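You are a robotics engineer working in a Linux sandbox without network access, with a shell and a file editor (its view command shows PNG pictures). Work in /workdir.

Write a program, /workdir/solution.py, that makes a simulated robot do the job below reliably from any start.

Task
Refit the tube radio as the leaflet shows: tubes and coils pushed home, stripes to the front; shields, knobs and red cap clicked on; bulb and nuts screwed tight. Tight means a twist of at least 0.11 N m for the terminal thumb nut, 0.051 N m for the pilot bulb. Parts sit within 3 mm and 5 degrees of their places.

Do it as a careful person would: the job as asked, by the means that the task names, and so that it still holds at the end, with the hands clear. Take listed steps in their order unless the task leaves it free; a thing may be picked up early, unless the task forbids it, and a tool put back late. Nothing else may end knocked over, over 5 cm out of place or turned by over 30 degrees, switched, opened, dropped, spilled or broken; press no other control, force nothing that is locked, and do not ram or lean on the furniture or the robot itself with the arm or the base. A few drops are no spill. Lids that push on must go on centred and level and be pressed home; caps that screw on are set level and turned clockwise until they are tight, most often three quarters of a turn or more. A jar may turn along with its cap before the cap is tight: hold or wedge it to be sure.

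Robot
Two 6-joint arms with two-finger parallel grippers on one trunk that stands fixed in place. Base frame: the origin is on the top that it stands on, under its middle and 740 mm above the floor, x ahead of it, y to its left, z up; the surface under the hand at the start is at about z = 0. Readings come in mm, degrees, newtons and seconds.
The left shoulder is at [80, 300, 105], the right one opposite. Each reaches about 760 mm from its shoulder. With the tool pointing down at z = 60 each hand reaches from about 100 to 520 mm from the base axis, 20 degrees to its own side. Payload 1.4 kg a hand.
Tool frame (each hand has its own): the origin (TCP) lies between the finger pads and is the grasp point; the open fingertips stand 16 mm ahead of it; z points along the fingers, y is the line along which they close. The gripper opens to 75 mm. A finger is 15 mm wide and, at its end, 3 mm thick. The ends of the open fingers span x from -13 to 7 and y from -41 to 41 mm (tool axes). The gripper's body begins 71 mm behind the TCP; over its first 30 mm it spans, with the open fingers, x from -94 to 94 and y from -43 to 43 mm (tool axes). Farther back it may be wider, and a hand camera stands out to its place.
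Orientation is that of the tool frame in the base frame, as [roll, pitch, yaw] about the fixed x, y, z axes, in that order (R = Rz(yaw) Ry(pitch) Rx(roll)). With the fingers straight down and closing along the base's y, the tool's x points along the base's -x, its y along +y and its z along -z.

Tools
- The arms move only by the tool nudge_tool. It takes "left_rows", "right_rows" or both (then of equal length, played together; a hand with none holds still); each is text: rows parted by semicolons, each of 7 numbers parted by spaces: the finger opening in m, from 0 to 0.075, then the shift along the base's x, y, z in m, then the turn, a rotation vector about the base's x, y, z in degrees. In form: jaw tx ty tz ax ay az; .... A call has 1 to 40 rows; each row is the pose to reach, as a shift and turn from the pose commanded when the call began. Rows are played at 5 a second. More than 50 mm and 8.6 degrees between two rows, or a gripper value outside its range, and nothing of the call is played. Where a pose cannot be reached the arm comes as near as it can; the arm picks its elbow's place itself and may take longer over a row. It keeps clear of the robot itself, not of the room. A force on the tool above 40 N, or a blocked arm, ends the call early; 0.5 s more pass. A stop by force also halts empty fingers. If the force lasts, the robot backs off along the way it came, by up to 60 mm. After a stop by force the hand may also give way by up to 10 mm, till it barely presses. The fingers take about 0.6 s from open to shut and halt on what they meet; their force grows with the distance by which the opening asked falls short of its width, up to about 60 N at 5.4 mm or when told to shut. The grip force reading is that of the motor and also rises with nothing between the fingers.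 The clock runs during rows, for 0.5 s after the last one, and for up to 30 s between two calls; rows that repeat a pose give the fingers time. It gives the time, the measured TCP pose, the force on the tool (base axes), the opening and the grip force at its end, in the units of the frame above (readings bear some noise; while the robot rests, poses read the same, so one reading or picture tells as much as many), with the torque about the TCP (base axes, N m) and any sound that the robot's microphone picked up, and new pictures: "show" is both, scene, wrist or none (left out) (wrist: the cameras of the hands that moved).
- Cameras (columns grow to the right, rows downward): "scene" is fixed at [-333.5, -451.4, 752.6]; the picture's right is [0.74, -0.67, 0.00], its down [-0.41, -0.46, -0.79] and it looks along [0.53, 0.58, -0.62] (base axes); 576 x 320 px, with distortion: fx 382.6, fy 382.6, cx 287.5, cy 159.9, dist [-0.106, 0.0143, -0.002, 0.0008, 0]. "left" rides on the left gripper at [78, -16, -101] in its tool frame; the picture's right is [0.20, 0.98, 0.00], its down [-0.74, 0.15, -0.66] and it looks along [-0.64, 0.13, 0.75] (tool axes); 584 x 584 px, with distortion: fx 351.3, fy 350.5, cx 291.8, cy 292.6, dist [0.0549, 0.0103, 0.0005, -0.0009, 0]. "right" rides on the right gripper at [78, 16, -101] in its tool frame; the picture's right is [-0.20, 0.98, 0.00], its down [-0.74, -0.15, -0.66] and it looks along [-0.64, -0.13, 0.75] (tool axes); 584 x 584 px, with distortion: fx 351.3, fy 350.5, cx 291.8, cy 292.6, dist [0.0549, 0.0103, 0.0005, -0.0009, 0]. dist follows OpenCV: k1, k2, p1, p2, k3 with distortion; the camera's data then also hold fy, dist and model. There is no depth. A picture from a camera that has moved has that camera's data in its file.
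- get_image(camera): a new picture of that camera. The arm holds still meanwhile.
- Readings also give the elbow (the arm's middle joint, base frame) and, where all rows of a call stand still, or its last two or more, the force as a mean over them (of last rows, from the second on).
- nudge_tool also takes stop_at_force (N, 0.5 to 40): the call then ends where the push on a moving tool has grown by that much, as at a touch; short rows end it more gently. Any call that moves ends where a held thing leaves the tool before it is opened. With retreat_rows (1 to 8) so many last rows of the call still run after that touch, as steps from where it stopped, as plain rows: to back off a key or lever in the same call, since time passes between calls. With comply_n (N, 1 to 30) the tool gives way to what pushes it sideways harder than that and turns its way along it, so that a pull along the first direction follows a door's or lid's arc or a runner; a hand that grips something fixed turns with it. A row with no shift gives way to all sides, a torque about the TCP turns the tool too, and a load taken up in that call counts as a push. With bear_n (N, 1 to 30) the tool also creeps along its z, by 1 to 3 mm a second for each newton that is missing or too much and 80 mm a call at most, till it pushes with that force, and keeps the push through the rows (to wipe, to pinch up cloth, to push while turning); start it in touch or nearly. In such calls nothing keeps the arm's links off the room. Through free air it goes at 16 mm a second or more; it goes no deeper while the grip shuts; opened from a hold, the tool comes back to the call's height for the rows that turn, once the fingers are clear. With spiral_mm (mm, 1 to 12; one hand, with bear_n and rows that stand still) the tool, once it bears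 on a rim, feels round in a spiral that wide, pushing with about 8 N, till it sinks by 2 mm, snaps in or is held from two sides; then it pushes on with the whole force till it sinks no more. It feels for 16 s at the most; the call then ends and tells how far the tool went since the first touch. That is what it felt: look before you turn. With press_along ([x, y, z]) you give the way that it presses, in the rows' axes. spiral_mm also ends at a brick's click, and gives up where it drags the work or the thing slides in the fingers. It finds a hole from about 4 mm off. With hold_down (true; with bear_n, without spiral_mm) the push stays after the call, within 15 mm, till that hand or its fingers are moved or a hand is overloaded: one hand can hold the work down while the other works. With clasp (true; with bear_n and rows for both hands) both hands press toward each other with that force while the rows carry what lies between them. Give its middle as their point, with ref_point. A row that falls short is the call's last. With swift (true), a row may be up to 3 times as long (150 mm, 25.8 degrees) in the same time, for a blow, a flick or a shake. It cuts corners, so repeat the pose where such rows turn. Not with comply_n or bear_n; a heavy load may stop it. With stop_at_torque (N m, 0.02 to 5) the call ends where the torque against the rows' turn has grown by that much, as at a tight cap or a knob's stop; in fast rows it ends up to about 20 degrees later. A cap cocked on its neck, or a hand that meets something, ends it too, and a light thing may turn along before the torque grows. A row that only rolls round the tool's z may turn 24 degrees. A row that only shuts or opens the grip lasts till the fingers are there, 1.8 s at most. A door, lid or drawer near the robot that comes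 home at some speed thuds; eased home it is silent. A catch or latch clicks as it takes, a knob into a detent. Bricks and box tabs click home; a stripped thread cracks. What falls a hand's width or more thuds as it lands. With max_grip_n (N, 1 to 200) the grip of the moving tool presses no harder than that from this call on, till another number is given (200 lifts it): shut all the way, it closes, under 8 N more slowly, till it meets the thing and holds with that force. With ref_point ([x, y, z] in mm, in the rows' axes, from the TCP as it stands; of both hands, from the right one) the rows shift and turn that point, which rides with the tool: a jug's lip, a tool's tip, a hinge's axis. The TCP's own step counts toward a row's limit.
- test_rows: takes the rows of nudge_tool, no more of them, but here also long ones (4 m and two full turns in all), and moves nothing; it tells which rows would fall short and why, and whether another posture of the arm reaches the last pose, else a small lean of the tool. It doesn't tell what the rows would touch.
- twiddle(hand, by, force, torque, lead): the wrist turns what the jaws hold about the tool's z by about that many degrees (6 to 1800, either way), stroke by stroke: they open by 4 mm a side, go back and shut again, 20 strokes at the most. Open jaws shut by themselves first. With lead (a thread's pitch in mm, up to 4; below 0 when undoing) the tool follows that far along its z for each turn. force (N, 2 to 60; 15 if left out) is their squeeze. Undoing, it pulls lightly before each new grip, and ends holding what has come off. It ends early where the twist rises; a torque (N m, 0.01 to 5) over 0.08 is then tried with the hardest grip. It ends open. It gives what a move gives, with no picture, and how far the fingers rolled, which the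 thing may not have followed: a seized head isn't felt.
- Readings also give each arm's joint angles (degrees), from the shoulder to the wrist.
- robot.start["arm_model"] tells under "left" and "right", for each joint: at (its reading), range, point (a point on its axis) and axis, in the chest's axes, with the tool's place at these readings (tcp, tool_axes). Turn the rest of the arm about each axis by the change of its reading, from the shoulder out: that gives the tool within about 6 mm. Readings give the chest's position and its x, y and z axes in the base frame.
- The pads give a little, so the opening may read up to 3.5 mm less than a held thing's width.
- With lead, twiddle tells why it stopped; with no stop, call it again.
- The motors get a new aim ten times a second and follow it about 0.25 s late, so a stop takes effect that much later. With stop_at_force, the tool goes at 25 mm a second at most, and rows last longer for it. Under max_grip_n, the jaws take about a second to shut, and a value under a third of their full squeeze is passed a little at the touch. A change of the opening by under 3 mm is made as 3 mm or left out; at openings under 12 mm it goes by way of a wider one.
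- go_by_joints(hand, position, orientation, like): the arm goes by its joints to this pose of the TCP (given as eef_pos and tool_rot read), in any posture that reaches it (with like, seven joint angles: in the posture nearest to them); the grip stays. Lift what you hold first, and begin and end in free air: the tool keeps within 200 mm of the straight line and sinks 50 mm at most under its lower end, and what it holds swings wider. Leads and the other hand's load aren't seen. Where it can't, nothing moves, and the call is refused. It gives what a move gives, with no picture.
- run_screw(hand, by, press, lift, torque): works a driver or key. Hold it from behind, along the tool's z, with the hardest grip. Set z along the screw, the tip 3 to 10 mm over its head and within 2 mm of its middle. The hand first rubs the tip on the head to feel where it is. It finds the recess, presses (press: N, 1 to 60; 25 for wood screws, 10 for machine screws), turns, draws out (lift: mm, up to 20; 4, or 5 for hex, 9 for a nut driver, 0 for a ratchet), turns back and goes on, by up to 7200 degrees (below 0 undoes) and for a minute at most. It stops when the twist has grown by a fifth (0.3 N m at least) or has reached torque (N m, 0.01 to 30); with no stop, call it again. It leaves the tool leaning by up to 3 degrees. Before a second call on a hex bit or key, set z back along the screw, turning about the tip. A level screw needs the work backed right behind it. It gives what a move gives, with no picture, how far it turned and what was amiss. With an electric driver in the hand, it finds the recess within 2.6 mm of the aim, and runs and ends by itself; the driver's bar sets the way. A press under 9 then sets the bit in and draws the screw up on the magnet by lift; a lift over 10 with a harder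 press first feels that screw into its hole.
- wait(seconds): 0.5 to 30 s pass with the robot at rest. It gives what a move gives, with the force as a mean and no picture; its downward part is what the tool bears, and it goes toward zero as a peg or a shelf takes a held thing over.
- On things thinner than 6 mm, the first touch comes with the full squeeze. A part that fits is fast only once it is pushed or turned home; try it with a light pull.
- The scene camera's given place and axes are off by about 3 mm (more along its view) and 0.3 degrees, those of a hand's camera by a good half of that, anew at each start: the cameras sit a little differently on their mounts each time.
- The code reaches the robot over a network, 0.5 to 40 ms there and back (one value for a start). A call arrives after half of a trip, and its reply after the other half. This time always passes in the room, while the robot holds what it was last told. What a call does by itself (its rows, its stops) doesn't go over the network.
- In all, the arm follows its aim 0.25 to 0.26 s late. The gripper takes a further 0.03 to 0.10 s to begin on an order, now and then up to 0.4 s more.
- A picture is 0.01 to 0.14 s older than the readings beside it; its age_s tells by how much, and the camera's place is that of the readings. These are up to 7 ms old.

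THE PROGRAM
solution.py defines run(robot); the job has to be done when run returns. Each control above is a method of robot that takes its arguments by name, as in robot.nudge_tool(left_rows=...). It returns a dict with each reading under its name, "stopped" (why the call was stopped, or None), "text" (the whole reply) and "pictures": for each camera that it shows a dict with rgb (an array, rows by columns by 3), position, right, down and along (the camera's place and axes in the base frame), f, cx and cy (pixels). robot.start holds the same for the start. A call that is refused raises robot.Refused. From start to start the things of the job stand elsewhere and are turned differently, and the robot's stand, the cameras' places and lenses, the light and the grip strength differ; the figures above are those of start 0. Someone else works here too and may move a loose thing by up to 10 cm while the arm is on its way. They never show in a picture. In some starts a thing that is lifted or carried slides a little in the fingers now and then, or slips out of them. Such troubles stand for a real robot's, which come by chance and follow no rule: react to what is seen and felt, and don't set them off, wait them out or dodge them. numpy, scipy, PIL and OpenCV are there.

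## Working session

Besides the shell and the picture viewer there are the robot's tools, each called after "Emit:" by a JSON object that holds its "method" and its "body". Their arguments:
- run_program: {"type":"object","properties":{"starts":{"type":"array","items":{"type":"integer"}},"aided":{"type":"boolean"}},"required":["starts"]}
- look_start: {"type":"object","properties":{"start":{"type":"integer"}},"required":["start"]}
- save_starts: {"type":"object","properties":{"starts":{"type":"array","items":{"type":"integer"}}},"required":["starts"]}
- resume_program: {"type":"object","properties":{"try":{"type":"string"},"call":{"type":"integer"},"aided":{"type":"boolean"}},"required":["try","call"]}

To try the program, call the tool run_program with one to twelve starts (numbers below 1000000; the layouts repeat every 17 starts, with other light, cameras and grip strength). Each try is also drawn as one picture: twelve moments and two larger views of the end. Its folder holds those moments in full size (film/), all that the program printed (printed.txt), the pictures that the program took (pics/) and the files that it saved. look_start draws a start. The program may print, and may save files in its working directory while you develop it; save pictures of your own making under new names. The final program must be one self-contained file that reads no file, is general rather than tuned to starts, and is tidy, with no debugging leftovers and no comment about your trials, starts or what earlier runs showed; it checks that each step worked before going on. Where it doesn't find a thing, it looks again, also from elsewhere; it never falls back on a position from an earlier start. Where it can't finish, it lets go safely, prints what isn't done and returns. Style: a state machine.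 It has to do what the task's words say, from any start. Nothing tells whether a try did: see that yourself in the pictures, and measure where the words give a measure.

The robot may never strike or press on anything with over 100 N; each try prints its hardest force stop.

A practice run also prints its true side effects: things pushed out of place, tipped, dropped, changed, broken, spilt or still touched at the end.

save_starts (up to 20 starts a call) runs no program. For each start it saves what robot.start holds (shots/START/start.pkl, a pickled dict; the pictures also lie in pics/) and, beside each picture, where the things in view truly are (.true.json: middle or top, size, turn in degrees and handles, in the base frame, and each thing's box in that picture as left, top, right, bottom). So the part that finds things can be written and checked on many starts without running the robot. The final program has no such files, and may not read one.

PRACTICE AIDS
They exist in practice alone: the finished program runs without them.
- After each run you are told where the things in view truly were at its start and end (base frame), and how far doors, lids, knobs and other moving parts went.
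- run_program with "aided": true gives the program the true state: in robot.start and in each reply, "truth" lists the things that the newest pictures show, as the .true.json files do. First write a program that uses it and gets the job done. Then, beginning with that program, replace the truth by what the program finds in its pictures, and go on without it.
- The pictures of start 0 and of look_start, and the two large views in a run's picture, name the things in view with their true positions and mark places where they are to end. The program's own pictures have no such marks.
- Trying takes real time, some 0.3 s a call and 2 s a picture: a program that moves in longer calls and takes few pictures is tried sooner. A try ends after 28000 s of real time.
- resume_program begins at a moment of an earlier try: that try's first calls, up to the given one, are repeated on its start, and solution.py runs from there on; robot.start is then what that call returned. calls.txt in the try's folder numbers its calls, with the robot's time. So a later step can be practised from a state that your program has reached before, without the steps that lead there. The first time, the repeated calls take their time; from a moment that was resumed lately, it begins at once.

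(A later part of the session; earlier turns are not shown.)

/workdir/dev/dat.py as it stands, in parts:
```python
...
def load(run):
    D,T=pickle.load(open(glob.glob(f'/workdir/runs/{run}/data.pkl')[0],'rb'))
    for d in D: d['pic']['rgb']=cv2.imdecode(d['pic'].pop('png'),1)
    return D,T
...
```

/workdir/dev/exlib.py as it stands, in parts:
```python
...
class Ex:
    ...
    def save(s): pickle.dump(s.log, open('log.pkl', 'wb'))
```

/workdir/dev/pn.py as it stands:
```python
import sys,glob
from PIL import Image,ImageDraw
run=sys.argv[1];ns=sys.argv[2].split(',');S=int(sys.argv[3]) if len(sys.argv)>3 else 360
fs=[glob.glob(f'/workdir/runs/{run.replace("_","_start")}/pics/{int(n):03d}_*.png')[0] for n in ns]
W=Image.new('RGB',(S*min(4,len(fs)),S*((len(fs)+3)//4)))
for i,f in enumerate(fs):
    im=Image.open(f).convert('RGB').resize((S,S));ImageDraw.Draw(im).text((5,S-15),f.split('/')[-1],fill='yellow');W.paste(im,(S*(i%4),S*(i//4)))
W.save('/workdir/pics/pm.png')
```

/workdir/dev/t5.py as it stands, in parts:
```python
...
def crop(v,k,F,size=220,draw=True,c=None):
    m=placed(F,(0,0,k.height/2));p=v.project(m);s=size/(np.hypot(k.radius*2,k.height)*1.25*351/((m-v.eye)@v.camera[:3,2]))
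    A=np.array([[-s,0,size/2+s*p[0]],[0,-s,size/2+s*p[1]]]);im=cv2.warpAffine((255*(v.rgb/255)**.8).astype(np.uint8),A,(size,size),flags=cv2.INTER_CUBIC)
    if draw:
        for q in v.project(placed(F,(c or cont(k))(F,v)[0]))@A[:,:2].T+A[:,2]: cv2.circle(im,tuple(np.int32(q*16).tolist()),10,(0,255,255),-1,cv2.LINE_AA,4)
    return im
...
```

Emit:
{"method": "run_program", "body": {"starts": [175,176,177,178,179,180,181,182,183,184]}}

```text
start 175: the program ran to its end; ended at 1386 s after 1274 calls; force stops 0; side effects: none; picture: runs/043_start175/film.png
truly, at the start (base frame, mm): terminal thumb nut middle [469.0, 424.0, 7.0], turned -109.0 degrees; terminal thumb nut middle [460.0, 318.0, 7.0], turned 124.0 degrees; red bulb cap middle [155.0, -35.0, 14.0], turned -33.0 degrees; small knob middle [420.0, -255.0, 10.0], turned -84.0 degrees; large knob middle [114.0, -108.0, 10.0], turned 9.0 degrees; small knob middle [254.0, -236.0, 10.0], turned -92.0 degrees; slim tube middle [299.0, 601.0, 50.0], turned -58.0 degrees; slim tube middle [336.0, 541.0, 50.0], turned -58.0 degrees; tube shield middle [485.0, 185.0, 20.0], turned -85.0 degrees; tube shield middle [284.0, -130.0, 20.0], turned 83.0 degrees; power tube middle [341.0, 667.0, 62.0], turned -58.0 degrees; power tube middle [414.0, 548.0, 62.0], turned -58.0 degrees; rectifier tube middle [377.0, 608.0, 63.0], turned -58.0 degrees; radio chassis middle [325.0, 260.0, 53.0], turned -90.0 degrees; leaflet middle [619.0, 280.0, 133.0], turned -90.0 degrees; speaker middle [630.0, -300.0, 80.0], turned -102.0 degrees
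truly, at the end (base frame, mm): terminal thumb nut middle [257.0, 412.0, 63.0], turned -19.0 degrees; terminal thumb nut middle [257.0, 362.0, 63.0], turned 104.0 degrees; pilot bulb middle [375.0, 32.0, 8.0], turned -177.0 degrees; red bulb cap middle [155.0, -35.0, 14.0], turned -33.0 degrees; small knob middle [420.0, -255.0, 10.0], turned -84.0 degrees; large knob middle [114.0, -108.0, 10.0], turned 9.0 degrees; red coil middle [436.0, -40.0, 41.0], turned -75.0 degrees; yellow coil middle [451.0, -98.0, 41.0], turned -75.0 degrees; blue coil middle [421.0, 18.0, 41.0], turned -75.0 degrees; slim tube middle [299.0, 601.0, 50.0], turned -58.0 degrees; slim tube middle [336.0, 541.0, 50.0], turned -58.0 degrees; tube shield middle [284.0, -130.0, 20.0], turned 83.0 degrees; power tube middle [341.0, 667.0, 62.0], turned -58.0 degrees; power tube middle [414.0, 548.0, 62.0], turned -58.0 degrees; rectifier tube middle [377.0, 608.0, 63.0], turned -58.0 degrees; tube holder middle [348.0, 589.0, 10.0], turned -58.0 degrees
Looking from elsewhere, as there is no free way for the arm.
The pilot bulb is not where it was.
The pilot bulb is not where it was.
The pilot bulb is not where it was.
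Looking from elsewhere, as there is no free way for the arm.
SEARCH: the pilot bulb is not to be found.
PLAN: no hand gets at the pilot bulb.
PLAN: no hand gets at the pilot bulb.
PLAN: no hand gets at the pilot bulb.
PLAN: no hand gets at the pilot bulb.
PLAN: no hand gets at the pilot bulb.
PLAN: no hand gets at the pilot bulb.
Not done: pilot bulb, red cap, large knob, small knob, small knob, blue coil, yellow coil, red coil, slim tube, slim tube, tube shield, tube shield, rectifier tube, power tube, power tube.

start 176: the program ran to its end; ended at 1057 s after 1167 calls; force stops 0; side effects: none; picture: runs/043_start176/film.png
truly, at the start (base frame, mm): terminal thumb nut middle [125.0, -2.0, 7.0], turned 57.0 degrees; terminal thumb nut middle [105.0, -86.0, 7.0], turned -3.0 degrees; red bulb cap middle [313.0, -588.0, 14.0], turned 89.0 degrees; small knob middle [262.0, -463.0, 10.0], turned -3.0 degrees; large knob middle [65.0, -484.0, 10.0], turned -91.0 degrees; small knob middle [596.0, -543.0, 10.0], turned -163.0 degrees; red coil middle [415.0, -550.0, 41.0], turned -90.0 degrees; yellow coil middle [415.0, -610.0, 41.0], turned -90.0 degrees; blue coil middle [415.0, -490.0, 41.0], turned -90.0 degrees; slim tube middle [339.0, 130.0, 50.0], turned -84.0 degrees; slim tube middle [347.0, 61.0, 50.0], turned -84.0 degrees; tube shield middle [149.0, -736.0, 20.0], turned 153.0 degrees; tube shield middle [373.0, -789.0, 20.0], turned 68.0 degrees; power tube middle [405.0, 173.0, 62.0], turned -84.0 degrees; power tube middle [420.0, 33.0, 62.0], turned -84.0 degrees; rectifier tube middle [413.0, 103.0, 63.0], turned -84.0 degrees
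truly, at the end (base frame, mm): terminal thumb nut middle [257.0, -138.0, 63.0], turned 137.0 degrees; terminal thumb nut middle [257.0, -88.0, 63.0], turned 46.0 degrees; red bulb cap middle [313.0, -588.0, 14.0], turned 89.0 degrees; small knob middle [263.0, -464.0, 10.0], turned -5.0 degrees; small knob middle [596.0, -543.0, 10.0], turned -163.0 degrees; red coil middle [415.0, -550.0, 41.0], turned -90.0 degrees; yellow coil middle [415.0, -610.0, 41.0], turned -90.0 degrees; blue coil middle [415.0, -490.0, 41.0], turned -90.0 degrees; slim tube middle [339.0, 130.0, 50.0], turned -84.0 degrees; slim tube middle [347.0, 61.0, 50.0], turned -84.0 degrees; tube shield middle [149.0, -736.0, 20.0], turned 153.0 degrees; tube shield middle [373.0, -789.0, 20.0], turned 68.0 degrees; power tube middle [405.0, 173.0, 62.0], turned -84.0 degrees; power tube middle [420.0, 33.0, 62.0], turned -84.0 degrees; rectifier tube middle [413.0, 103.0, 63.0], turned -84.0 degrees; radio chassis middle [325.0, -240.0, 53.0], turned -90.0 degrees
The pilot bulb is not where it was.
PICK: the fingers do not get round the pilot bulb.
PICK: the fingers do not get round the pilot bulb.
PICK: the fingers do not get round the pilot bulb.
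PICK: the fingers do not get round the pilot bulb.
PICK: the pilot bulb does not show under the hand.
PICK: the fingers do not get round the pilot bulb.
PICK: the pilot bulb does not show under the hand.
PICK: the fingers do not get round the pilot bulb.
PICK: the fingers do not get round the pilot bulb.
PICK: the fingers do not get round the pilot bulb.
PICK: the fingers do not get round the pilot bulb.
Not done: pilot bulb, red cap, large knob, small knob, small knob, blue coil, yellow coil, red coil, slim tube, slim tube, tube shield, tube shield, rectifier tube, power tube, power tube.

start 177: the program ran to its end; ended at 2094 s after 2454 calls; force stops 0; side effects: none; picture: runs/043_start177/film.png
truly, at the start (base frame, mm): terminal thumb nut middle [228.0, 301.0, 7.0], turned 7.0 degrees; terminal thumb nut middle [147.0, 119.0, 7.0], turned -71.0 degrees; pilot bulb middle [346.0, -472.0, 8.0], turned -62.0 degrees; red bulb cap middle [475.0, -138.0, 14.0], turned 12.0 degrees; small knob middle [290.0, -473.0, 10.0], turned -33.0 degrees; large knob middle [171.0, -376.0, 10.0], turned 62.0 degrees; small knob middle [315.0, -557.0, 10.0], turned 170.0 degrees; red coil middle [465.0, -349.0, 41.0], turned -103.0 degrees; yellow coil middle [452.0, -408.0, 41.0], turned -103.0 degrees; blue coil middle [479.0, -291.0, 41.0], turned -103.0 degrees; slim tube middle [302.0, 311.0, 50.0], turned -91.0 degrees; slim tube middle [301.0, 241.0, 50.0], turned -91.0 degrees; tube shield middle [168.0, -503.0, 20.0], turned 128.0 degrees; tube shield middle [144.0, -123.0, 20.0], turned 79.0 degrees; power tube middle [373.0, 346.0, 62.0], turned -91.0 degrees; power tube middle [371.0, 206.0, 62.0], turned -91.0 degrees
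truly, at the end (base frame, mm): terminal thumb nut middle [257.0, 112.0, 63.0], turned -120.0 degrees; terminal thumb nut middle [257.0, 62.0, 63.0], turned -107.0 degrees; red bulb cap middle [257.0, -188.0, 70.0], turned 137.0 degrees; small knob middle [257.0, -128.0, 63.0], turned -32.0 degrees; large knob middle [257.0, -64.0, 63.0], turned -168.0 degrees; small knob middle [257.0, 2.0, 63.0], turned 170.0 degrees; red coil middle [323.0, 100.0, 71.0], turned -90.0 degrees; yellow coil middle [323.0, -40.0, 71.0], turned -89.0 degrees; blue coil middle [323.0, -180.0, 71.0], turned -90.0 degrees; tube shield middle [323.0, -110.0, 91.0], turned -169.0 degrees; tube shield middle [323.0, 30.0, 91.0], turned -170.0 degrees; power tube middle [392.0, 90.0, 92.0], turned -90.0 degrees; power tube middle [392.0, 15.0, 92.0], turned -90.0 degrees; rectifier tube middle [391.0, -65.0, 93.0], turned -90.0 degrees; tube holder middle [337.0, 276.0, 10.0], turned -91.0 degrees; coil holder middle [460.0, -374.0, 10.0], turned -103.0 degrees
PICK: the thumb nut does not show under the hand.
The thumb nut is not where it was.
The radio is refitted.

start 178: the program ran to its end; ended at 2097 s after 2356 calls; force stops 0; side effects: none; picture: runs/043_start178/film.png
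truly, at the start (base frame, mm): terminal thumb nut middle [478.0, 248.0, 7.0], turned 165.0 degrees; terminal thumb nut middle [515.0, 435.0, 7.0], turned -120.0 degrees; pilot bulb middle [228.0, -333.0, 8.0], turned 147.0 degrees; small knob middle [426.0, -227.0, 10.0], turned 178.0 degrees; large knob middle [293.0, -412.0, 10.0], turned -77.0 degrees; small knob middle [498.0, -224.0, 10.0], turned 19.0 degrees; yellow coil middle [340.0, -217.0, 41.0], turned -74.0 degrees; blue coil middle [307.0, -102.0, 41.0], turned -74.0 degrees; slim tube middle [310.0, 513.0, 50.0], turned -95.0 degrees; slim tube middle [304.0, 443.0, 50.0], turned -95.0 degrees; tube shield middle [121.0, -133.0, 20.0], turned 17.0 degrees; tube shield middle [475.0, -102.0, 20.0], turned 86.0 degrees; power tube middle [383.0, 541.0, 62.0], turned -95.0 degrees; power tube middle [370.0, 402.0, 62.0], turned -95.0 degrees; rectifier tube middle [377.0, 471.0, 63.0], turned -95.0 degrees; tube holder middle [342.0, 475.0, 10.0], turned -95.0 degrees
truly, at the end (base frame, mm): terminal thumb nut middle [257.0, 312.0, 63.0], turned 95.0 degrees; terminal thumb nut middle [257.0, 262.0, 63.0], turned 120.0 degrees; red coil middle [323.0, 300.0, 71.0], turned -91.0 degrees; tube shield middle [323.0, 230.0, 91.0], turned -101.0 degrees; power tube middle [392.0, 215.0, 92.0], turned -90.0 degrees; power tube middle [392.0, 290.0, 92.0], turned -90.0 degrees; rectifier tube middle [392.0, 135.0, 93.0], turned -90.0 degrees; tube holder middle [342.0, 475.0, 10.0], turned -95.0 degrees; coil holder middle [330.0, -184.0, 10.0], turned -74.0 degrees; speaker middle [630.0, -400.0, 80.0], turned -102.0 degrees; radio chassis middle [325.0, 160.0, 53.0], turned -90.0 degrees
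The radio is refitted.

start 179: the program ran to its end; ended at 2066 s after 2526 calls; force stops 0; side effects: none; picture: runs/043_start179/film.png
truly, at the start (base frame, mm): terminal thumb nut middle [478.0, 251.0, 7.0], turned -2.0 degrees; terminal thumb nut middle [97.0, 452.0, 7.0], turned 172.0 degrees; red bulb cap middle [112.0, -82.0, 14.0], turned -133.0 degrees; red coil middle [404.0, -55.0, 41.0], turned -89.0 degrees; yellow coil middle [405.0, -115.0, 41.0], turned -89.0 degrees; blue coil middle [404.0, 5.0, 41.0], turned -89.0 degrees; slim tube middle [241.0, 634.0, 50.0], turned -81.0 degrees; slim tube middle [252.0, 565.0, 50.0], turned -81.0 degrees; tube shield middle [143.0, 35.0, 20.0], turned -28.0 degrees; tube shield middle [379.0, -269.0, 20.0], turned 30.0 degrees; power tube middle [305.0, 679.0, 62.0], turned -81.0 degrees; power tube middle [327.0, 541.0, 62.0], turned -81.0 degrees; rectifier tube middle [316.0, 610.0, 63.0], turned -81.0 degrees; radio chassis middle [325.0, 260.0, 53.0], turned -90.0 degrees; leaflet middle [610.0, 336.0, 133.0], turned -88.0 degrees; speaker middle [630.0, -300.0, 80.0], turned -102.0 degrees
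truly, at the end (base frame, mm): terminal thumb nut middle [257.0, 412.0, 63.0], turned -133.0 degrees; terminal thumb nut middle [257.0, 362.0, 63.0], turned 135.0 degrees; red bulb cap middle [257.0, 112.0, 70.0], turned 176.0 degrees; small knob middle [257.0, 302.0, 63.0], turned 41.0 degrees; large knob middle [257.0, 236.0, 63.0], turned 167.0 degrees; small knob middle [257.0, 172.0, 63.0], turned 35.0 degrees; red coil middle [323.0, 400.0, 71.0], turned -90.0 degrees; yellow coil middle [323.0, 260.0, 71.0], turned -91.0 degrees; blue coil middle [323.0, 120.0, 71.0], turned -91.0 degrees; tube shield middle [323.0, 190.0, 91.0], turned 112.0 degrees; tube shield middle [323.0, 330.0, 91.0], turned -60.0 degrees; power tube middle [392.0, 390.0, 92.0], turned -90.0 degrees; power tube middle [392.0, 315.0, 92.0], turned -90.0 degrees; rectifier tube middle [392.0, 235.0, 94.0], turned -90.0 degrees; tube holder middle [281.0, 605.0, 10.0], turned -81.0 degrees; coil holder middle [405.0, -80.0, 10.0], turned -89.0 degrees
Looking from elsewhere, as there is no free way for the arm.
Looking from elsewhere, as there is no free way for the arm.
The radio is refitted.

start 180: the program ran to its end; ended at 2446 s after 2862 calls; force stops 0; side effects: none; picture: runs/043_start180/film.png
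truly, at the start (base frame, mm): terminal thumb nut middle [474.0, 351.0, 7.0], turned 115.0 degrees; terminal thumb nut middle [128.0, 181.0, 7.0], turned -151.0 degrees; pilot bulb middle [266.0, -410.0, 8.0], turned -108.0 degrees; red bulb cap middle [283.0, -293.0, 14.0], turned -145.0 degrees; large knob middle [126.0, -219.0, 10.0], turned -19.0 degrees; small knob middle [475.0, -70.0, 10.0], turned 108.0 degrees; red coil middle [406.0, -187.0, 41.0], turned -89.0 degrees; yellow coil middle [408.0, -247.0, 41.0], turned -89.0 degrees; blue coil middle [405.0, -127.0, 41.0], turned -89.0 degrees; slim tube middle [275.0, 494.0, 50.0], turned -56.0 degrees; slim tube middle [315.0, 436.0, 50.0], turned -56.0 degrees; tube shield middle [135.0, -26.0, 20.0], turned -125.0 degrees; tube shield middle [286.0, -204.0, 20.0], turned 5.0 degrees; power tube middle [392.0, 446.0, 62.0], turned -56.0 degrees; rectifier tube middle [353.0, 504.0, 63.0], turned -56.0 degrees; coil holder middle [407.0, -212.0, 10.0], turned -89.0 degrees
truly, at the end (base frame, mm): terminal thumb nut middle [257.0, 262.0, 63.0], turned -157.0 degrees; terminal thumb nut middle [257.0, 212.0, 63.0], turned -132.0 degrees; large knob middle [257.0, 86.0, 63.0], turned 139.0 degrees; small knob middle [257.0, 152.0, 63.0], turned 87.0 degrees; red coil middle [323.0, 250.0, 71.0], turned -90.0 degrees; yellow coil middle [323.0, 110.0, 71.0], turned -89.0 degrees; blue coil middle [323.0, -30.0, 71.0], turned -91.0 degrees; tube shield middle [323.0, 40.0, 91.0], turned 140.0 degrees; tube shield middle [323.0, 180.0, 91.0], turned -19.0 degrees; power tube middle [392.0, 240.0, 92.0], turned -90.0 degrees; power tube middle [392.0, 165.0, 92.0], turned -90.0 degrees; rectifier tube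 middle [392.0, 85.0, 93.0], turned -90.0 degrees; tube holder middle [324.0, 485.0, 10.0], turned -56.0 degrees; coil holder middle [407.0, -212.0, 10.0], turned -89.0 degrees
SET_DOWN: stopped in row 4 (left hand): the held thing left the tool; the commanded pose is now the measured one.
The red coil is not where it was.
SET_DOWN: stopped in row 11 (left hand): the held thing left the tool; the commanded pose is now the measured one.
The red coil is not where it was.
The radio is refitted.

start 181: the program ran to its end; ended at 2437 s after 2642 calls; force stops 0; side effects: none; picture: runs/043_start181/film.png
truly, at the start (base frame, mm): terminal thumb nut middle [133.0, -47.0, 7.0], turned 123.0 degrees; terminal thumb nut middle [89.0, -154.0, 7.0], turned -24.0 degrees; pilot bulb middle [299.0, -654.0, 8.0], turned -120.0 degrees; red bulb cap middle [140.0, -606.0, 14.0], turned -83.0 degrees; small knob middle [148.0, -391.0, 10.0], turned 113.0 degrees; large knob middle [415.0, -769.0, 10.0], turned -86.0 degrees; small knob middle [160.0, -764.0, 10.0], turned 129.0 degrees; red coil middle [379.0, -532.0, 41.0], turned -86.0 degrees; yellow coil middle [383.0, -592.0, 41.0], turned -86.0 degrees; blue coil middle [375.0, -472.0, 41.0], turned -86.0 degrees; slim tube middle [374.0, 135.0, 50.0], turned -115.0 degrees; slim tube middle [344.0, 72.0, 50.0], turned -115.0 degrees; tube shield middle [484.0, -675.0, 20.0], turned -110.0 degrees; tube shield middle [157.0, -512.0, 20.0], turned -103.0 degrees; power tube middle [452.0, 137.0, 62.0], turned -115.0 degrees; power tube middle [393.0, 10.0, 62.0], turned -115.0 degrees
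truly, at the end (base frame, mm): terminal thumb nut middle [257.0, -138.0, 63.0], turned 145.0 degrees; terminal thumb nut middle [257.0, -88.0, 63.0], turned -94.0 degrees; red bulb cap middle [257.0, -388.0, 70.0], turned -132.0 degrees; small knob middle [257.0, -198.0, 63.0], turned -167.0 degrees; large knob middle [257.0, -264.0, 63.0], turned 44.0 degrees; small knob middle [257.0, -328.0, 63.0], turned -42.0 degrees; red coil middle [323.0, -100.0, 71.0], turned -90.0 degrees; yellow coil middle [323.0, -240.0, 71.0], turned -91.0 degrees; blue coil middle [323.0, -380.0, 71.0], turned -91.0 degrees; tube shield middle [323.0, -310.0, 91.0], turned 51.0 degrees; tube shield middle [323.0, -170.0, 91.0], turned 70.0 degrees; power tube middle [391.0, -110.0, 92.0], turned -90.0 degrees; power tube middle [391.0, -185.0, 92.0], turned -90.0 degrees; rectifier tube middle [392.0, -265.0, 93.0], turned -90.0 degrees; coil holder middle [381.0, -557.0, 10.0], turned -86.0 degrees; radio chassis middle [325.0, -240.0, 53.0], turned -90.0 degrees
Looking from elsewhere, as there is no free way for the arm.
The pilot bulb is not where it was.
The radio is refitted.

start 182: the program ran to its end; ended at 2395 s after 2928 calls; force stops 0; side effects: none; picture: runs/043_start182/film.png
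truly, at the start (base frame, mm): terminal thumb nut middle [488.0, 247.0, 7.0], turned -123.0 degrees; terminal thumb nut middle [558.0, 480.0, 7.0], turned 75.0 degrees; pilot bulb middle [365.0, -319.0, 8.0], turned -27.0 degrees; red bulb cap middle [254.0, -21.0, 14.0], turned 51.0 degrees; small knob middle [127.0, 12.0, 10.0], turned -129.0 degrees; large knob middle [168.0, -105.0, 10.0], turned 84.0 degrees; small knob middle [324.0, -171.0, 10.0], turned 23.0 degrees; red coil middle [411.0, -132.0, 41.0], turned -88.0 degrees; yellow coil middle [412.0, -192.0, 41.0], turned -88.0 degrees; slim tube middle [189.0, 587.0, 50.0], turned -61.0 degrees; slim tube middle [223.0, 526.0, 50.0], turned -61.0 degrees; tube shield middle [504.0, -165.0, 20.0], turned 2.0 degrees; tube shield middle [532.0, -56.0, 20.0], turned -43.0 degrees; power tube middle [232.0, 652.0, 62.0], turned -61.0 degrees; power tube middle [301.0, 530.0, 62.0], turned -61.0 degrees; rectifier tube middle [267.0, 591.0, 63.0], turned -61.0 degrees
truly, at the end (base frame, mm): terminal thumb nut middle [257.0, 362.0, 63.0], turned 179.0 degrees; terminal thumb nut middle [257.0, 312.0, 63.0], turned 33.0 degrees; red bulb cap middle [257.0, 62.0, 70.0], turned 171.0 degrees; small knob middle [257.0, 122.0, 63.0], turned -109.0 degrees; large knob middle [257.0, 186.0, 63.0], turned 83.0 degrees; small knob middle [257.0, 252.0, 63.0], turned 13.0 degrees; red coil middle [323.0, 350.0, 71.0], turned -91.0 degrees; yellow coil middle [323.0, 210.0, 71.0], turned -89.0 degrees; blue coil middle [323.0, 70.0, 71.0], turned -89.0 degrees; tube shield middle [323.0, 140.0, 91.0], turned 49.0 degrees; tube shield middle [323.0, 280.0, 91.0], turned -130.0 degrees; power tube middle [391.0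, 340.0, 92.0], turned -90.0 degrees; power tube middle [392.0, 265.0, 92.0], turned -90.0 degrees; rectifier tube middle [391.0, 185.0, 93.0], turned -90.0 degrees; tube holder middle [236.0, 574.0, 10.0], turned -61.0 degrees; radio chassis middle [325.0, 210.0, 53.0], turned -90.0 degrees
Looking from elsewhere, as there is no free way for the arm.
The pilot bulb is not where it was.
The radio is refitted.

start 183: the program ran to its end; ended at 2364 s after 2799 calls; force stops 0; side effects: none; picture: runs/043_start183/film.png
truly, at the start (base frame, mm): terminal thumb nut middle [137.0, 182.0, 7.0], turned 81.0 degrees; terminal thumb nut middle [435.0, 192.0, 7.0], turned 45.0 degrees; red bulb cap middle [317.0, -318.0, 14.0], turned -21.0 degrees; small knob middle [474.0, -537.0, 10.0], turned -86.0 degrees; large knob middle [510.0, -406.0, 10.0], turned -66.0 degrees; small knob middle [503.0, -338.0, 10.0], turned -10.0 degrees; red coil middle [415.0, -350.0, 41.0], turned -90.0 degrees; yellow coil middle [415.0, -410.0, 41.0], turned -90.0 degrees; blue coil middle [415.0, -290.0, 41.0], turned -90.0 degrees; slim tube middle [238.0, 303.0, 50.0], turned -94.0 degrees; slim tube middle [233.0, 233.0, 50.0], turned -94.0 degrees; tube shield middle [116.0, -123.0, 20.0], turned 104.0 degrees; tube shield middle [223.0, -294.0, 20.0], turned -30.0 degrees; power tube middle [311.0, 332.0, 62.0], turned -94.0 degrees; power tube middle [300.0, 193.0, 62.0], turned -94.0 degrees; rectifier tube middle [305.0, 262.0, 63.0], turned -94.0 degrees
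truly, at the end (base frame, mm): terminal thumb nut middle [257.0, 62.0, 63.0], turned 62.0 degrees; terminal thumb nut middle [257.0, 112.0, 63.0], turned -4.0 degrees; red bulb cap middle [257.0, -188.0, 70.0], turned 149.0 degrees; small knob middle [257.0, -128.0, 63.0], turned -42.0 degrees; large knob middle [257.0, -64.0, 63.0], turned -66.0 degrees; small knob middle [257.0, 2.0, 63.0], turned -12.0 degrees; red coil middle [323.0, 100.0, 71.0], turned -90.0 degrees; yellow coil middle [323.0, -40.0, 71.0], turned -91.0 degrees; blue coil middle [323.0, -180.0, 71.0], turned -91.0 degrees; slim tube middle [323.0, 30.0, 80.0], turned -90.0 degrees; tube shield middle [323.0, 30.0, 91.0], turned -175.0 degrees; tube shield middle [323.0, -110.0, 91.0], turned -159.0 degrees; power tube middle [391.0, 90.0, 92.0], turned -90.0 degrees; power tube middle [391.0, 15.0, 92.0], turned -90.0 degrees; rectifier tube middle [392.0, -65.0, 94.0], turned -90.0 degrees; coil holder middle [415.0, -375.0, 10.0], turned -90.0 degrees
The small knob is not where it was.
INSERT: the slim tube does not go into its place.
The radio is refitted.

start 184: the program ran to its end; ended at 2260 s after 2769 calls; force stops 0; side effects: none; picture: runs/043_start184/film.png
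truly, at the start (base frame, mm): terminal thumb nut middle [102.0, 166.0, 7.0], turned 92.0 degrees; terminal thumb nut middle [249.0, 615.0, 7.0], turned 79.0 degrees; red bulb cap middle [232.0, -142.0, 14.0], turned 83.0 degrees; small knob middle [173.0, -165.0, 10.0], turned 8.0 degrees; large knob middle [471.0, -276.0, 10.0], turned 127.0 degrees; small knob middle [277.0, -201.0, 10.0], turned -76.0 degrees; red coil middle [365.0, -200.0, 41.0], turned -90.0 degrees; yellow coil middle [365.0, -260.0, 41.0], turned -90.0 degrees; blue coil middle [358.0, -88.0, 17.0], turned 85.0 degrees; slim tube middle [259.0, 455.0, 50.0], turned -81.0 degrees; slim tube middle [270.0, 386.0, 50.0], turned -81.0 degrees; tube shield middle [255.0, -309.0, 20.0], turned -168.0 degrees; tube shield middle [383.0, -390.0, 20.0], turned -95.0 degrees; power tube middle [323.0, 501.0, 62.0], turned -81.0 degrees; power tube middle [345.0, 363.0, 62.0], turned -81.0 degrees; rectifier tube middle [334.0, 432.0, 63.0], turned -81.0 degrees
truly, at the end (base frame, mm): terminal thumb nut middle [207.0, 262.0, 63.0], turned 143.0 degrees; terminal thumb nut middle [207.0, 212.0, 63.0], turned 49.0 degrees; red bulb cap middle [207.0, -38.0, 70.0], turned -75.0 degrees; small knob middle [207.0, 22.0, 63.0], turned 7.0 degrees; large knob middle [207.0, 86.0, 63.0], turned 136.0 degrees; small knob middle [207.0, 152.0, 63.0], turned 14.0 degrees; red coil middle [273.0, 250.0, 71.0], turned -90.0 degrees; yellow coil middle [273.0, 110.0, 71.0], turned -90.0 degrees; blue coil middle [273.0, -30.0, 71.0], turned -91.0 degrees; slim tube middle [273.0, 180.0, 80.0], turned -90.0 degrees; tube shield middle [273.0, 180.0, 91.0], turned -160.0 degrees; tube shield middle [273.0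, 40.0, 91.0], turned 178.0 degrees; power tube middle [341.0, 240.0, 92.0], turned -90.0 degrees; power tube middle [341.0, 165.0, 92.0], turned -90.0 degrees; rectifier tube middle [342.0, 85.0, 93.0], turned -90.0 degrees; tube holder middle [299.0, 426.0, 10.0], turned -81.0 degrees
The radio is refitted.
```

```bash
cd /workdir/dev; cat > tl.py <<'E'
import json,glob,sys,numpy as np
fs=sorted(glob.glob(f'/workdir/runs/{sys.argv[1].replace("_","_start")}/pics/*.json'),key=lambda f:int(f.split('/')[-1].split('_')[0]))
out=[]
for f in fs:
    n=f.split('/')[-1][:-5]
    if not int(sys.argv[2])<=int(n.split('_')[0])<=int(sys.argv[3]): continue
    d=json.load(open(f));p=np.array(d['position']);a=np.array(d['along'])-.25*np.array(d['down']);t=p-a*(p[2]-10)/a[2]
    out.append(f"{n.split('_')[0]}{n.split('_')[1][0]}({t[0]:.0f},{t[1]:.0f};{p[2]:.0f})")
print(' '.join(out))
E
python tl.py 043_175 770 900; python tl.py 043_175 1215 1400; echo; python tl.py 043_176 800 1030; python - <<'E'
import pickle
L=pickle.load(open('/workdir/dev/LAY.pkl','rb'))
for n in (175,176): print(n%17,[(t['name'],t['centre'],t['yaw']) for t in L[n%17] if t['name'] in('pilot bulb','coil holder','radio chassis')])
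E
```

```text
781l(253,368;178) 801l(253,367;177) 813l(242,380;205) 818l(334,-74;126) 823l(318,-56;213) 831r(334,-43;290) 839l(333,-52;286) 848r(429,38;140) 853r(389,34;237) 858r(377,31;289) 866l(372,27;292) 875r(430,37;138) 880r(396,39;237) 885r(383,38;289) 893l(381,37;289)
1220r(691,44;223) 1228l(718,251;318) 1233l(719,309;316) 1238l(715,371;317) 1244l(716,431;316) 1249l(650,517;313) 1254l(731,462;135) 1262r(379,30;255) 1267r(276,-94;252) 1276l(374,19;191) 1281l(371,21;219) 1286l(376,17;157) 1291l(371,23;211) 1296l(375,18;157) 1301l(370,19;211) 1306l(375,16;158) 1311l(371,20;212) 1316l(376,17;158) 1321l(371,21;211) 1326l(375,17;158) 1331l(371,20;211)

817r(244,-112;173) 831r(243,-110;174) 844r(244,-112;173) 857r(244,-112;171) 869r(232,-102;199) 874r(502,-484;204) 880r(492,-486;212) 887r(501,-534;80) 895r(485,-455;48) 903r(493,-523;76) 908r(295,-367;243) 912r(291,-367;234) 934r(303,-360;241) 940r(349,-338;176) 945r(313,-421;172) 950r(275,-368;288) 955r(265,-363;290) 960r(317,-443;144) 965r(292,-450;203) 972r(289,-416;133) 985r(288,-453;128) 990r(293,-449;202) 997r(289,-418;128) 1011r(285,-453;126) 1016r(293,-448;202) 1023r(289,-419;128)
5 [('radio chassis', [325.0, 260.0, 53.0], -90.0), ('pilot bulb', [326.0, -44.0, 8.0], 114.0), ('coil holder', [442.0, -64.0, 10.0], -75.0)]
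6 [('pilot bulb', [488.0, -491.0, 8.0], -81.0), ('radio chassis', [325.0, -240.0, 53.0], -90.0)]
```

```bash
cd /workdir/dev; python pn.py 043_175 848,858,1276,1281 350; cp ../pics/pm.png /tmp/p1.png; python pn.py 043_176 887,960,965,972 350; python - <<'E'
from PIL import Image
a=Image.open('/tmp/p1.png');b=Image.open('/workdir/pics/pm.png');W=Image.new('RGB',(1400,700));W.paste(a,(0,0));W.paste(b,(0,350));W.save('/workdir/pics/pm.png')
E
```

```text
(no output)
```

View /workdir/pics/pm.png

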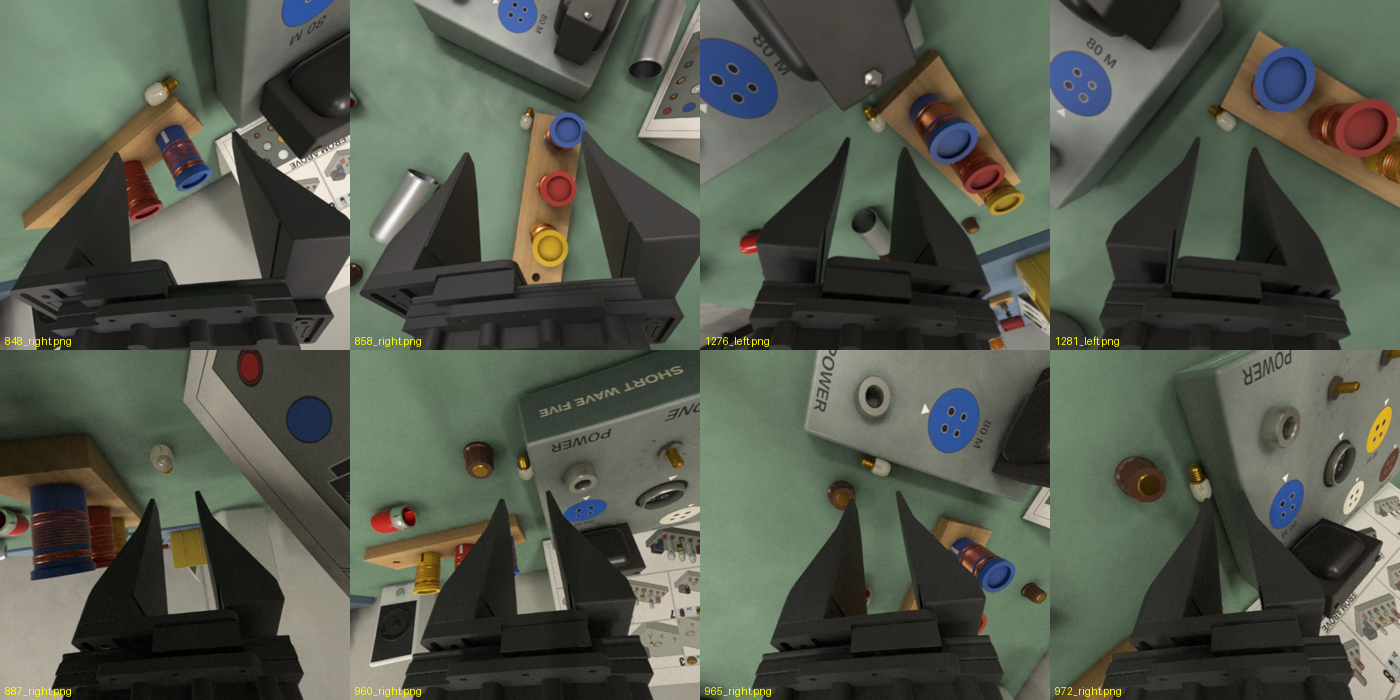

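```bash
cd /workdir/dev; sed -n 906,936p ../runs/043_start176/calls.txt | awk '{printf "%s:%s:%s ", $1,$2,substr($4,1,5)}'; echo; python tl.py 043_181 760 1030; echo; python tl.py 043_182 780 1030;  python - <<'E'
from PIL import Image,ImageDraw
import glob
W=Image.new('RGB',(1400,350))
for i,n in enumerate((903,908,912,934)):
    im=Image.open(glob.glob(f'/workdir/runs/043_start176/pics/{n}_*.png')[0]).convert('RGB').crop((170,110,410,350)).resize((350,350),Image.BICUBIC);ImageDraw.Draw(im).text((5,335),str(n),fill='yellow');W.paste(im,(350*i,0))
W.save('/workdir/pics/pm.png')
E
```

```text
906:891.8:nudge 907:891.9:test_ 908:892.6:nudge 909:892.7:test_ 910:892.7:test_ 911:895.0:nudge 912:895.1:test_ 913:895.8:nudge 914:897.6:test_ 915:897.7:test_ 916:897.7:test_ 917:897.7:test_ 918:899.9:nudge 919:899.9:test_ 920:900.6:nudge 921:900.6:test_ 922:900.7:test_ 923:902.6:nudge 924:902.6:test_ 925:902.6:test_ 926:904.7:nudge 927:904.8:test_ 928:905.7:nudge 929:905.8:test_ 930:905.8:test_ 931:907.9:nudge 932:907.9:test_ 933:908.7:nudge 934:908.8:test_ 935:908.8:test_ 936:910.7:nudge 
774r(252,-130;183) 787r(253,-129;183) 804r(253,-130;183) 817r(253,-130;183) 830r(253,-131;181) 844r(253,-131;181) 857r(253,-131;180) 871r(255,-132;179) 884r(254,-131;179) 897r(255,-131;178) 911r(254,-132;177) 924r(254,-132;177) 936r(241,-124;206) 941r(307,-651;150) 946r(301,-653;224) 951r(304,-650;294) 956r(305,-656;287) 961r(106,-714;256) 966r(309,-585;250) 972r(318,-592;112) 977r(308,-588;176) 982r(304,-597;150) 987r(302,-595;222) 994r(306,-616;85) 1002r(307,-554;54) 1010r(306,-608;81) 1015r(301,-336;237) 1019r(299,-338;228)

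787l(254,328;179) 800l(254,328;179) 814l(254,328;178) 827l(254,328;177) 841l(255,328;176) 857l(254,328;177) 870l(256,327;176) 884l(255,327;176) 896l(250,345;202) 904r(367,-320;159) 909r(365,-322;220) 914r(363,-318;289) 919r(364,-321;299) 924r(445,-312;161) 929r(447,-312;220) 937r(443,-305;98) 957r(408,-284;68) 965r(439,-303;97) 970r(362,60;233) 974r(355,60;225) 992r(350,59;217) 1027r(355,58;225)
```

View /workdir/pics/pm.png

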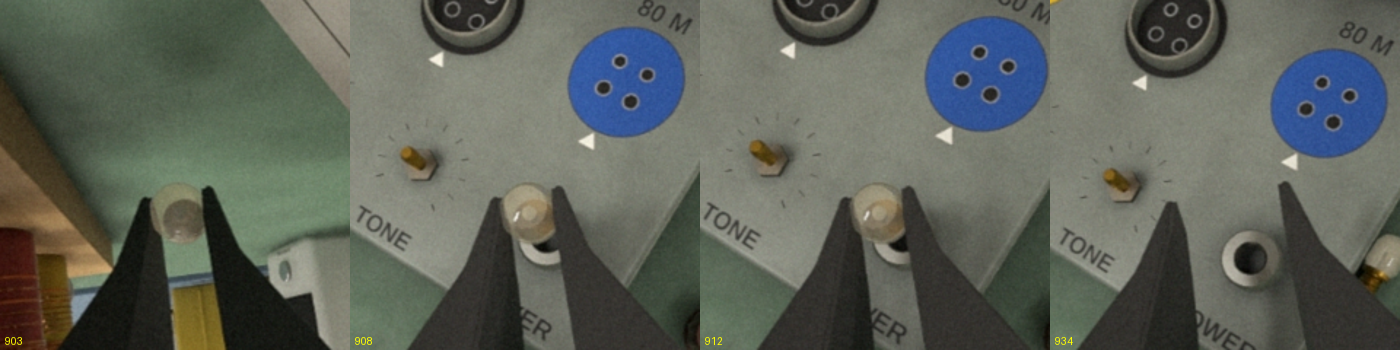

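```bash
cd /workdir/dev; cat res.py; grep -n "148" ../src/42_plate.py; sed -n 76,257p ../src/60_arm.py | grep -v '^$' | sed -n '1,14p;95,165p'; grep -n "SPINS =" ../src/*.py
```

```text
def run(robot):
    src, n, first, until = open('/workdir/dev/res.txt').read().split()
    j = load_job(f'/workdir/runs/{src}/st/{n}.pkl', robot); j.troubles.clear(); j.moves.clear()
    f = Job.choose
    Job.choose = lambda s: State.FINISH if len(s.done) >= int(until) else f(s)
    Job.survey = lambda s: State[first]
    j.run()
    def room(self, joints, blocks, jaw, load=np.zeros((0, 4))):
        """Clearance from the blocks, leeway toward the robot, and height over the table."""
        hand = hand_spheres(self.hand, round(jaw))
        spheres = self.spheres(joints, np.r_[hand, load])
        height = (spheres[..., 2] - spheres[..., 3]).min(-1)
        return np.stack([clearance(spheres, blocks), self.leeway(joints, hand), height], -1)
    def blocks(self):
        """The room that the arm takes when it is parked."""
        limbs = self.spheres(self.parked, self.load)
        return [Block(self.model.tool(self.parked), (-100, -62, -215), (102, 62, 16)),
                *(column(pose(sphere[:3]), sphere[3], -sphere[3], sphere[3]) for sphere in limbs)]
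    def raised(self, joints):
        return np.r_[joints[0], self.RAISED, joints[5]]
    def route(self, goal, blocks):
    def hang_free(self):
        """A stop leaves the commanded pose in doubt; readings in free air tell it again."""
        self.aim_weight += 1
        self.aim = twisted(self.aim, twist_between(self.aim, self.read_pose) / self.aim_weight)
    def travel(self, goal, blocks):
        """Go through free air to these joint angles."""
        limits = (40, 8.4) if len(self.load) else (50, 13)
        aims, here = [], backward(self.hand, self.aim)
        for end in self.route(goal, blocks):
            path = np.linspace(here, end, 40)
            poses = forward(self.hand, path)
            steps = length(twist_between(poses[:-1], poses[1:]).reshape(-1, 2, 3))
            rows = np.r_[0, np.cumsum(np.max(steps / limits, -1) + 1e-9)]
            shares = np.interp(eased(rows[-1]), rows / rows[-1], np.linspace(0, 1, 40))
            aims += list(forward(self.hand, here + np.outer(shares, end - here)))
            here = end
        self.trim = np.zeros(3)
        self.play(aims, swift=not len(self.load))
        self.hang_free()
        if length((self.aim - aims[-1])[:3, 3]) > 25:
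            raise Trouble('the arm fell short of its goal')
    def aim_for(self, tool, force=(0, 0, 0), point=None):
        """The command under which the soft arm stands at this pose and exerts this force."""
        joints = self.model.joints(shifted(tool, self.trim))
        if not np.isfinite(joints).all():
            raise Trouble('the pose is out of reach')
        point = tool[:3, 3] if point is None else point
        return forward(self.hand, joints + joint_torques(self.hand, joints, force, point) / STIFFNESS)
    def lifted(self, height):
        """The tool's pose this much higher; leaning a little, or lower, where the joints need it."""
        across = ring(1, 0, self.joints[0] + 90)
        tools = np.array([twisted(self.tool, np.r_[share * height * UP, lean * across])
                          for share in (1, 0.8, 0.6, 0.3, 0) for lean in (0, 3, -3, 6, -6, 10, -10)])
        return tools[np.argmax(joint_room(self.model.joints(shifted(tools, self.trim))) > 0)]
    def glide(self, tool, speed=60, force=(0, 0, 0), point=None):
        self.play(line(self.aim, self.aim_for(tool, force, point), speed))
    def settle(self, tool, point=(0, 0, 0), within=0.7, tries=6):
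        """Come down on a pose the same way till the lag of a point on the hand is trimmed out."""
        run_up = ring(3, 13, self.joints[0] + 90)
        for attempt in range(tries):
            above, aim = self.aim_for(shifted(tool, run_up)), self.aim_for(tool)
            way = line(self.aim, above, 90) + [above] + line(above, aim, 30)
            self.play(line(self.aim, aim, 30) if self.falls_short(way[:40]).any() else way)
            miss = placed(tool, point) - placed(self.tool, point)
            if length(miss * [1, 1, 0.3]) < within or length(miss) > 25:
                break
            self.trim = np.clip(self.trim + miss / (1 + attempt / 3), (-10, -10, -5), (10, 10, 16))
        return miss
    def set_jaw(self, opening, **options):
        self.jaw = float(np.clip(opening, 0, 75))
        self.send([self.aim] * 2, **options)
    # Looking.
    def look(self):
        self.send([self.aim], show='wrist')
        return View(self.reply['pictures'][self.hand], self.model, self.joints, self.width, self.gains)
    def outlooks(self, target, distances, ray=(0, -0.28, 1)):
        """Joint angles that put the target on a ray of the camera, and the camera's places."""
        pitch, lean, roll = np.mgrid[-66:11:11, -48:49:12, -108:109:18].reshape(3, -1)
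        swing = rot(2, heading(target - SHOULDER[self.hand]))
        axes = swing @ rot(1, pitch) @ rot(0, lean) @ rot(2, roll) @ FINGERS_DOWN
        seen = placed(self.model.mount(), np.outer(distances, unit(np.array(ray, float))))
        tools = np.concatenate([pose(target - axes @ point, axes) for point in seen])
        joints = self.model.joints(tools)
        good = joint_room(joints) > 1
        return joints[good], (tools[good] @ self.model.mount())[:, :3, 3]
../src/10_geometry.py:87:SPINS = pose(axes=rot(2, np.arange(0, 360, 10)))
```

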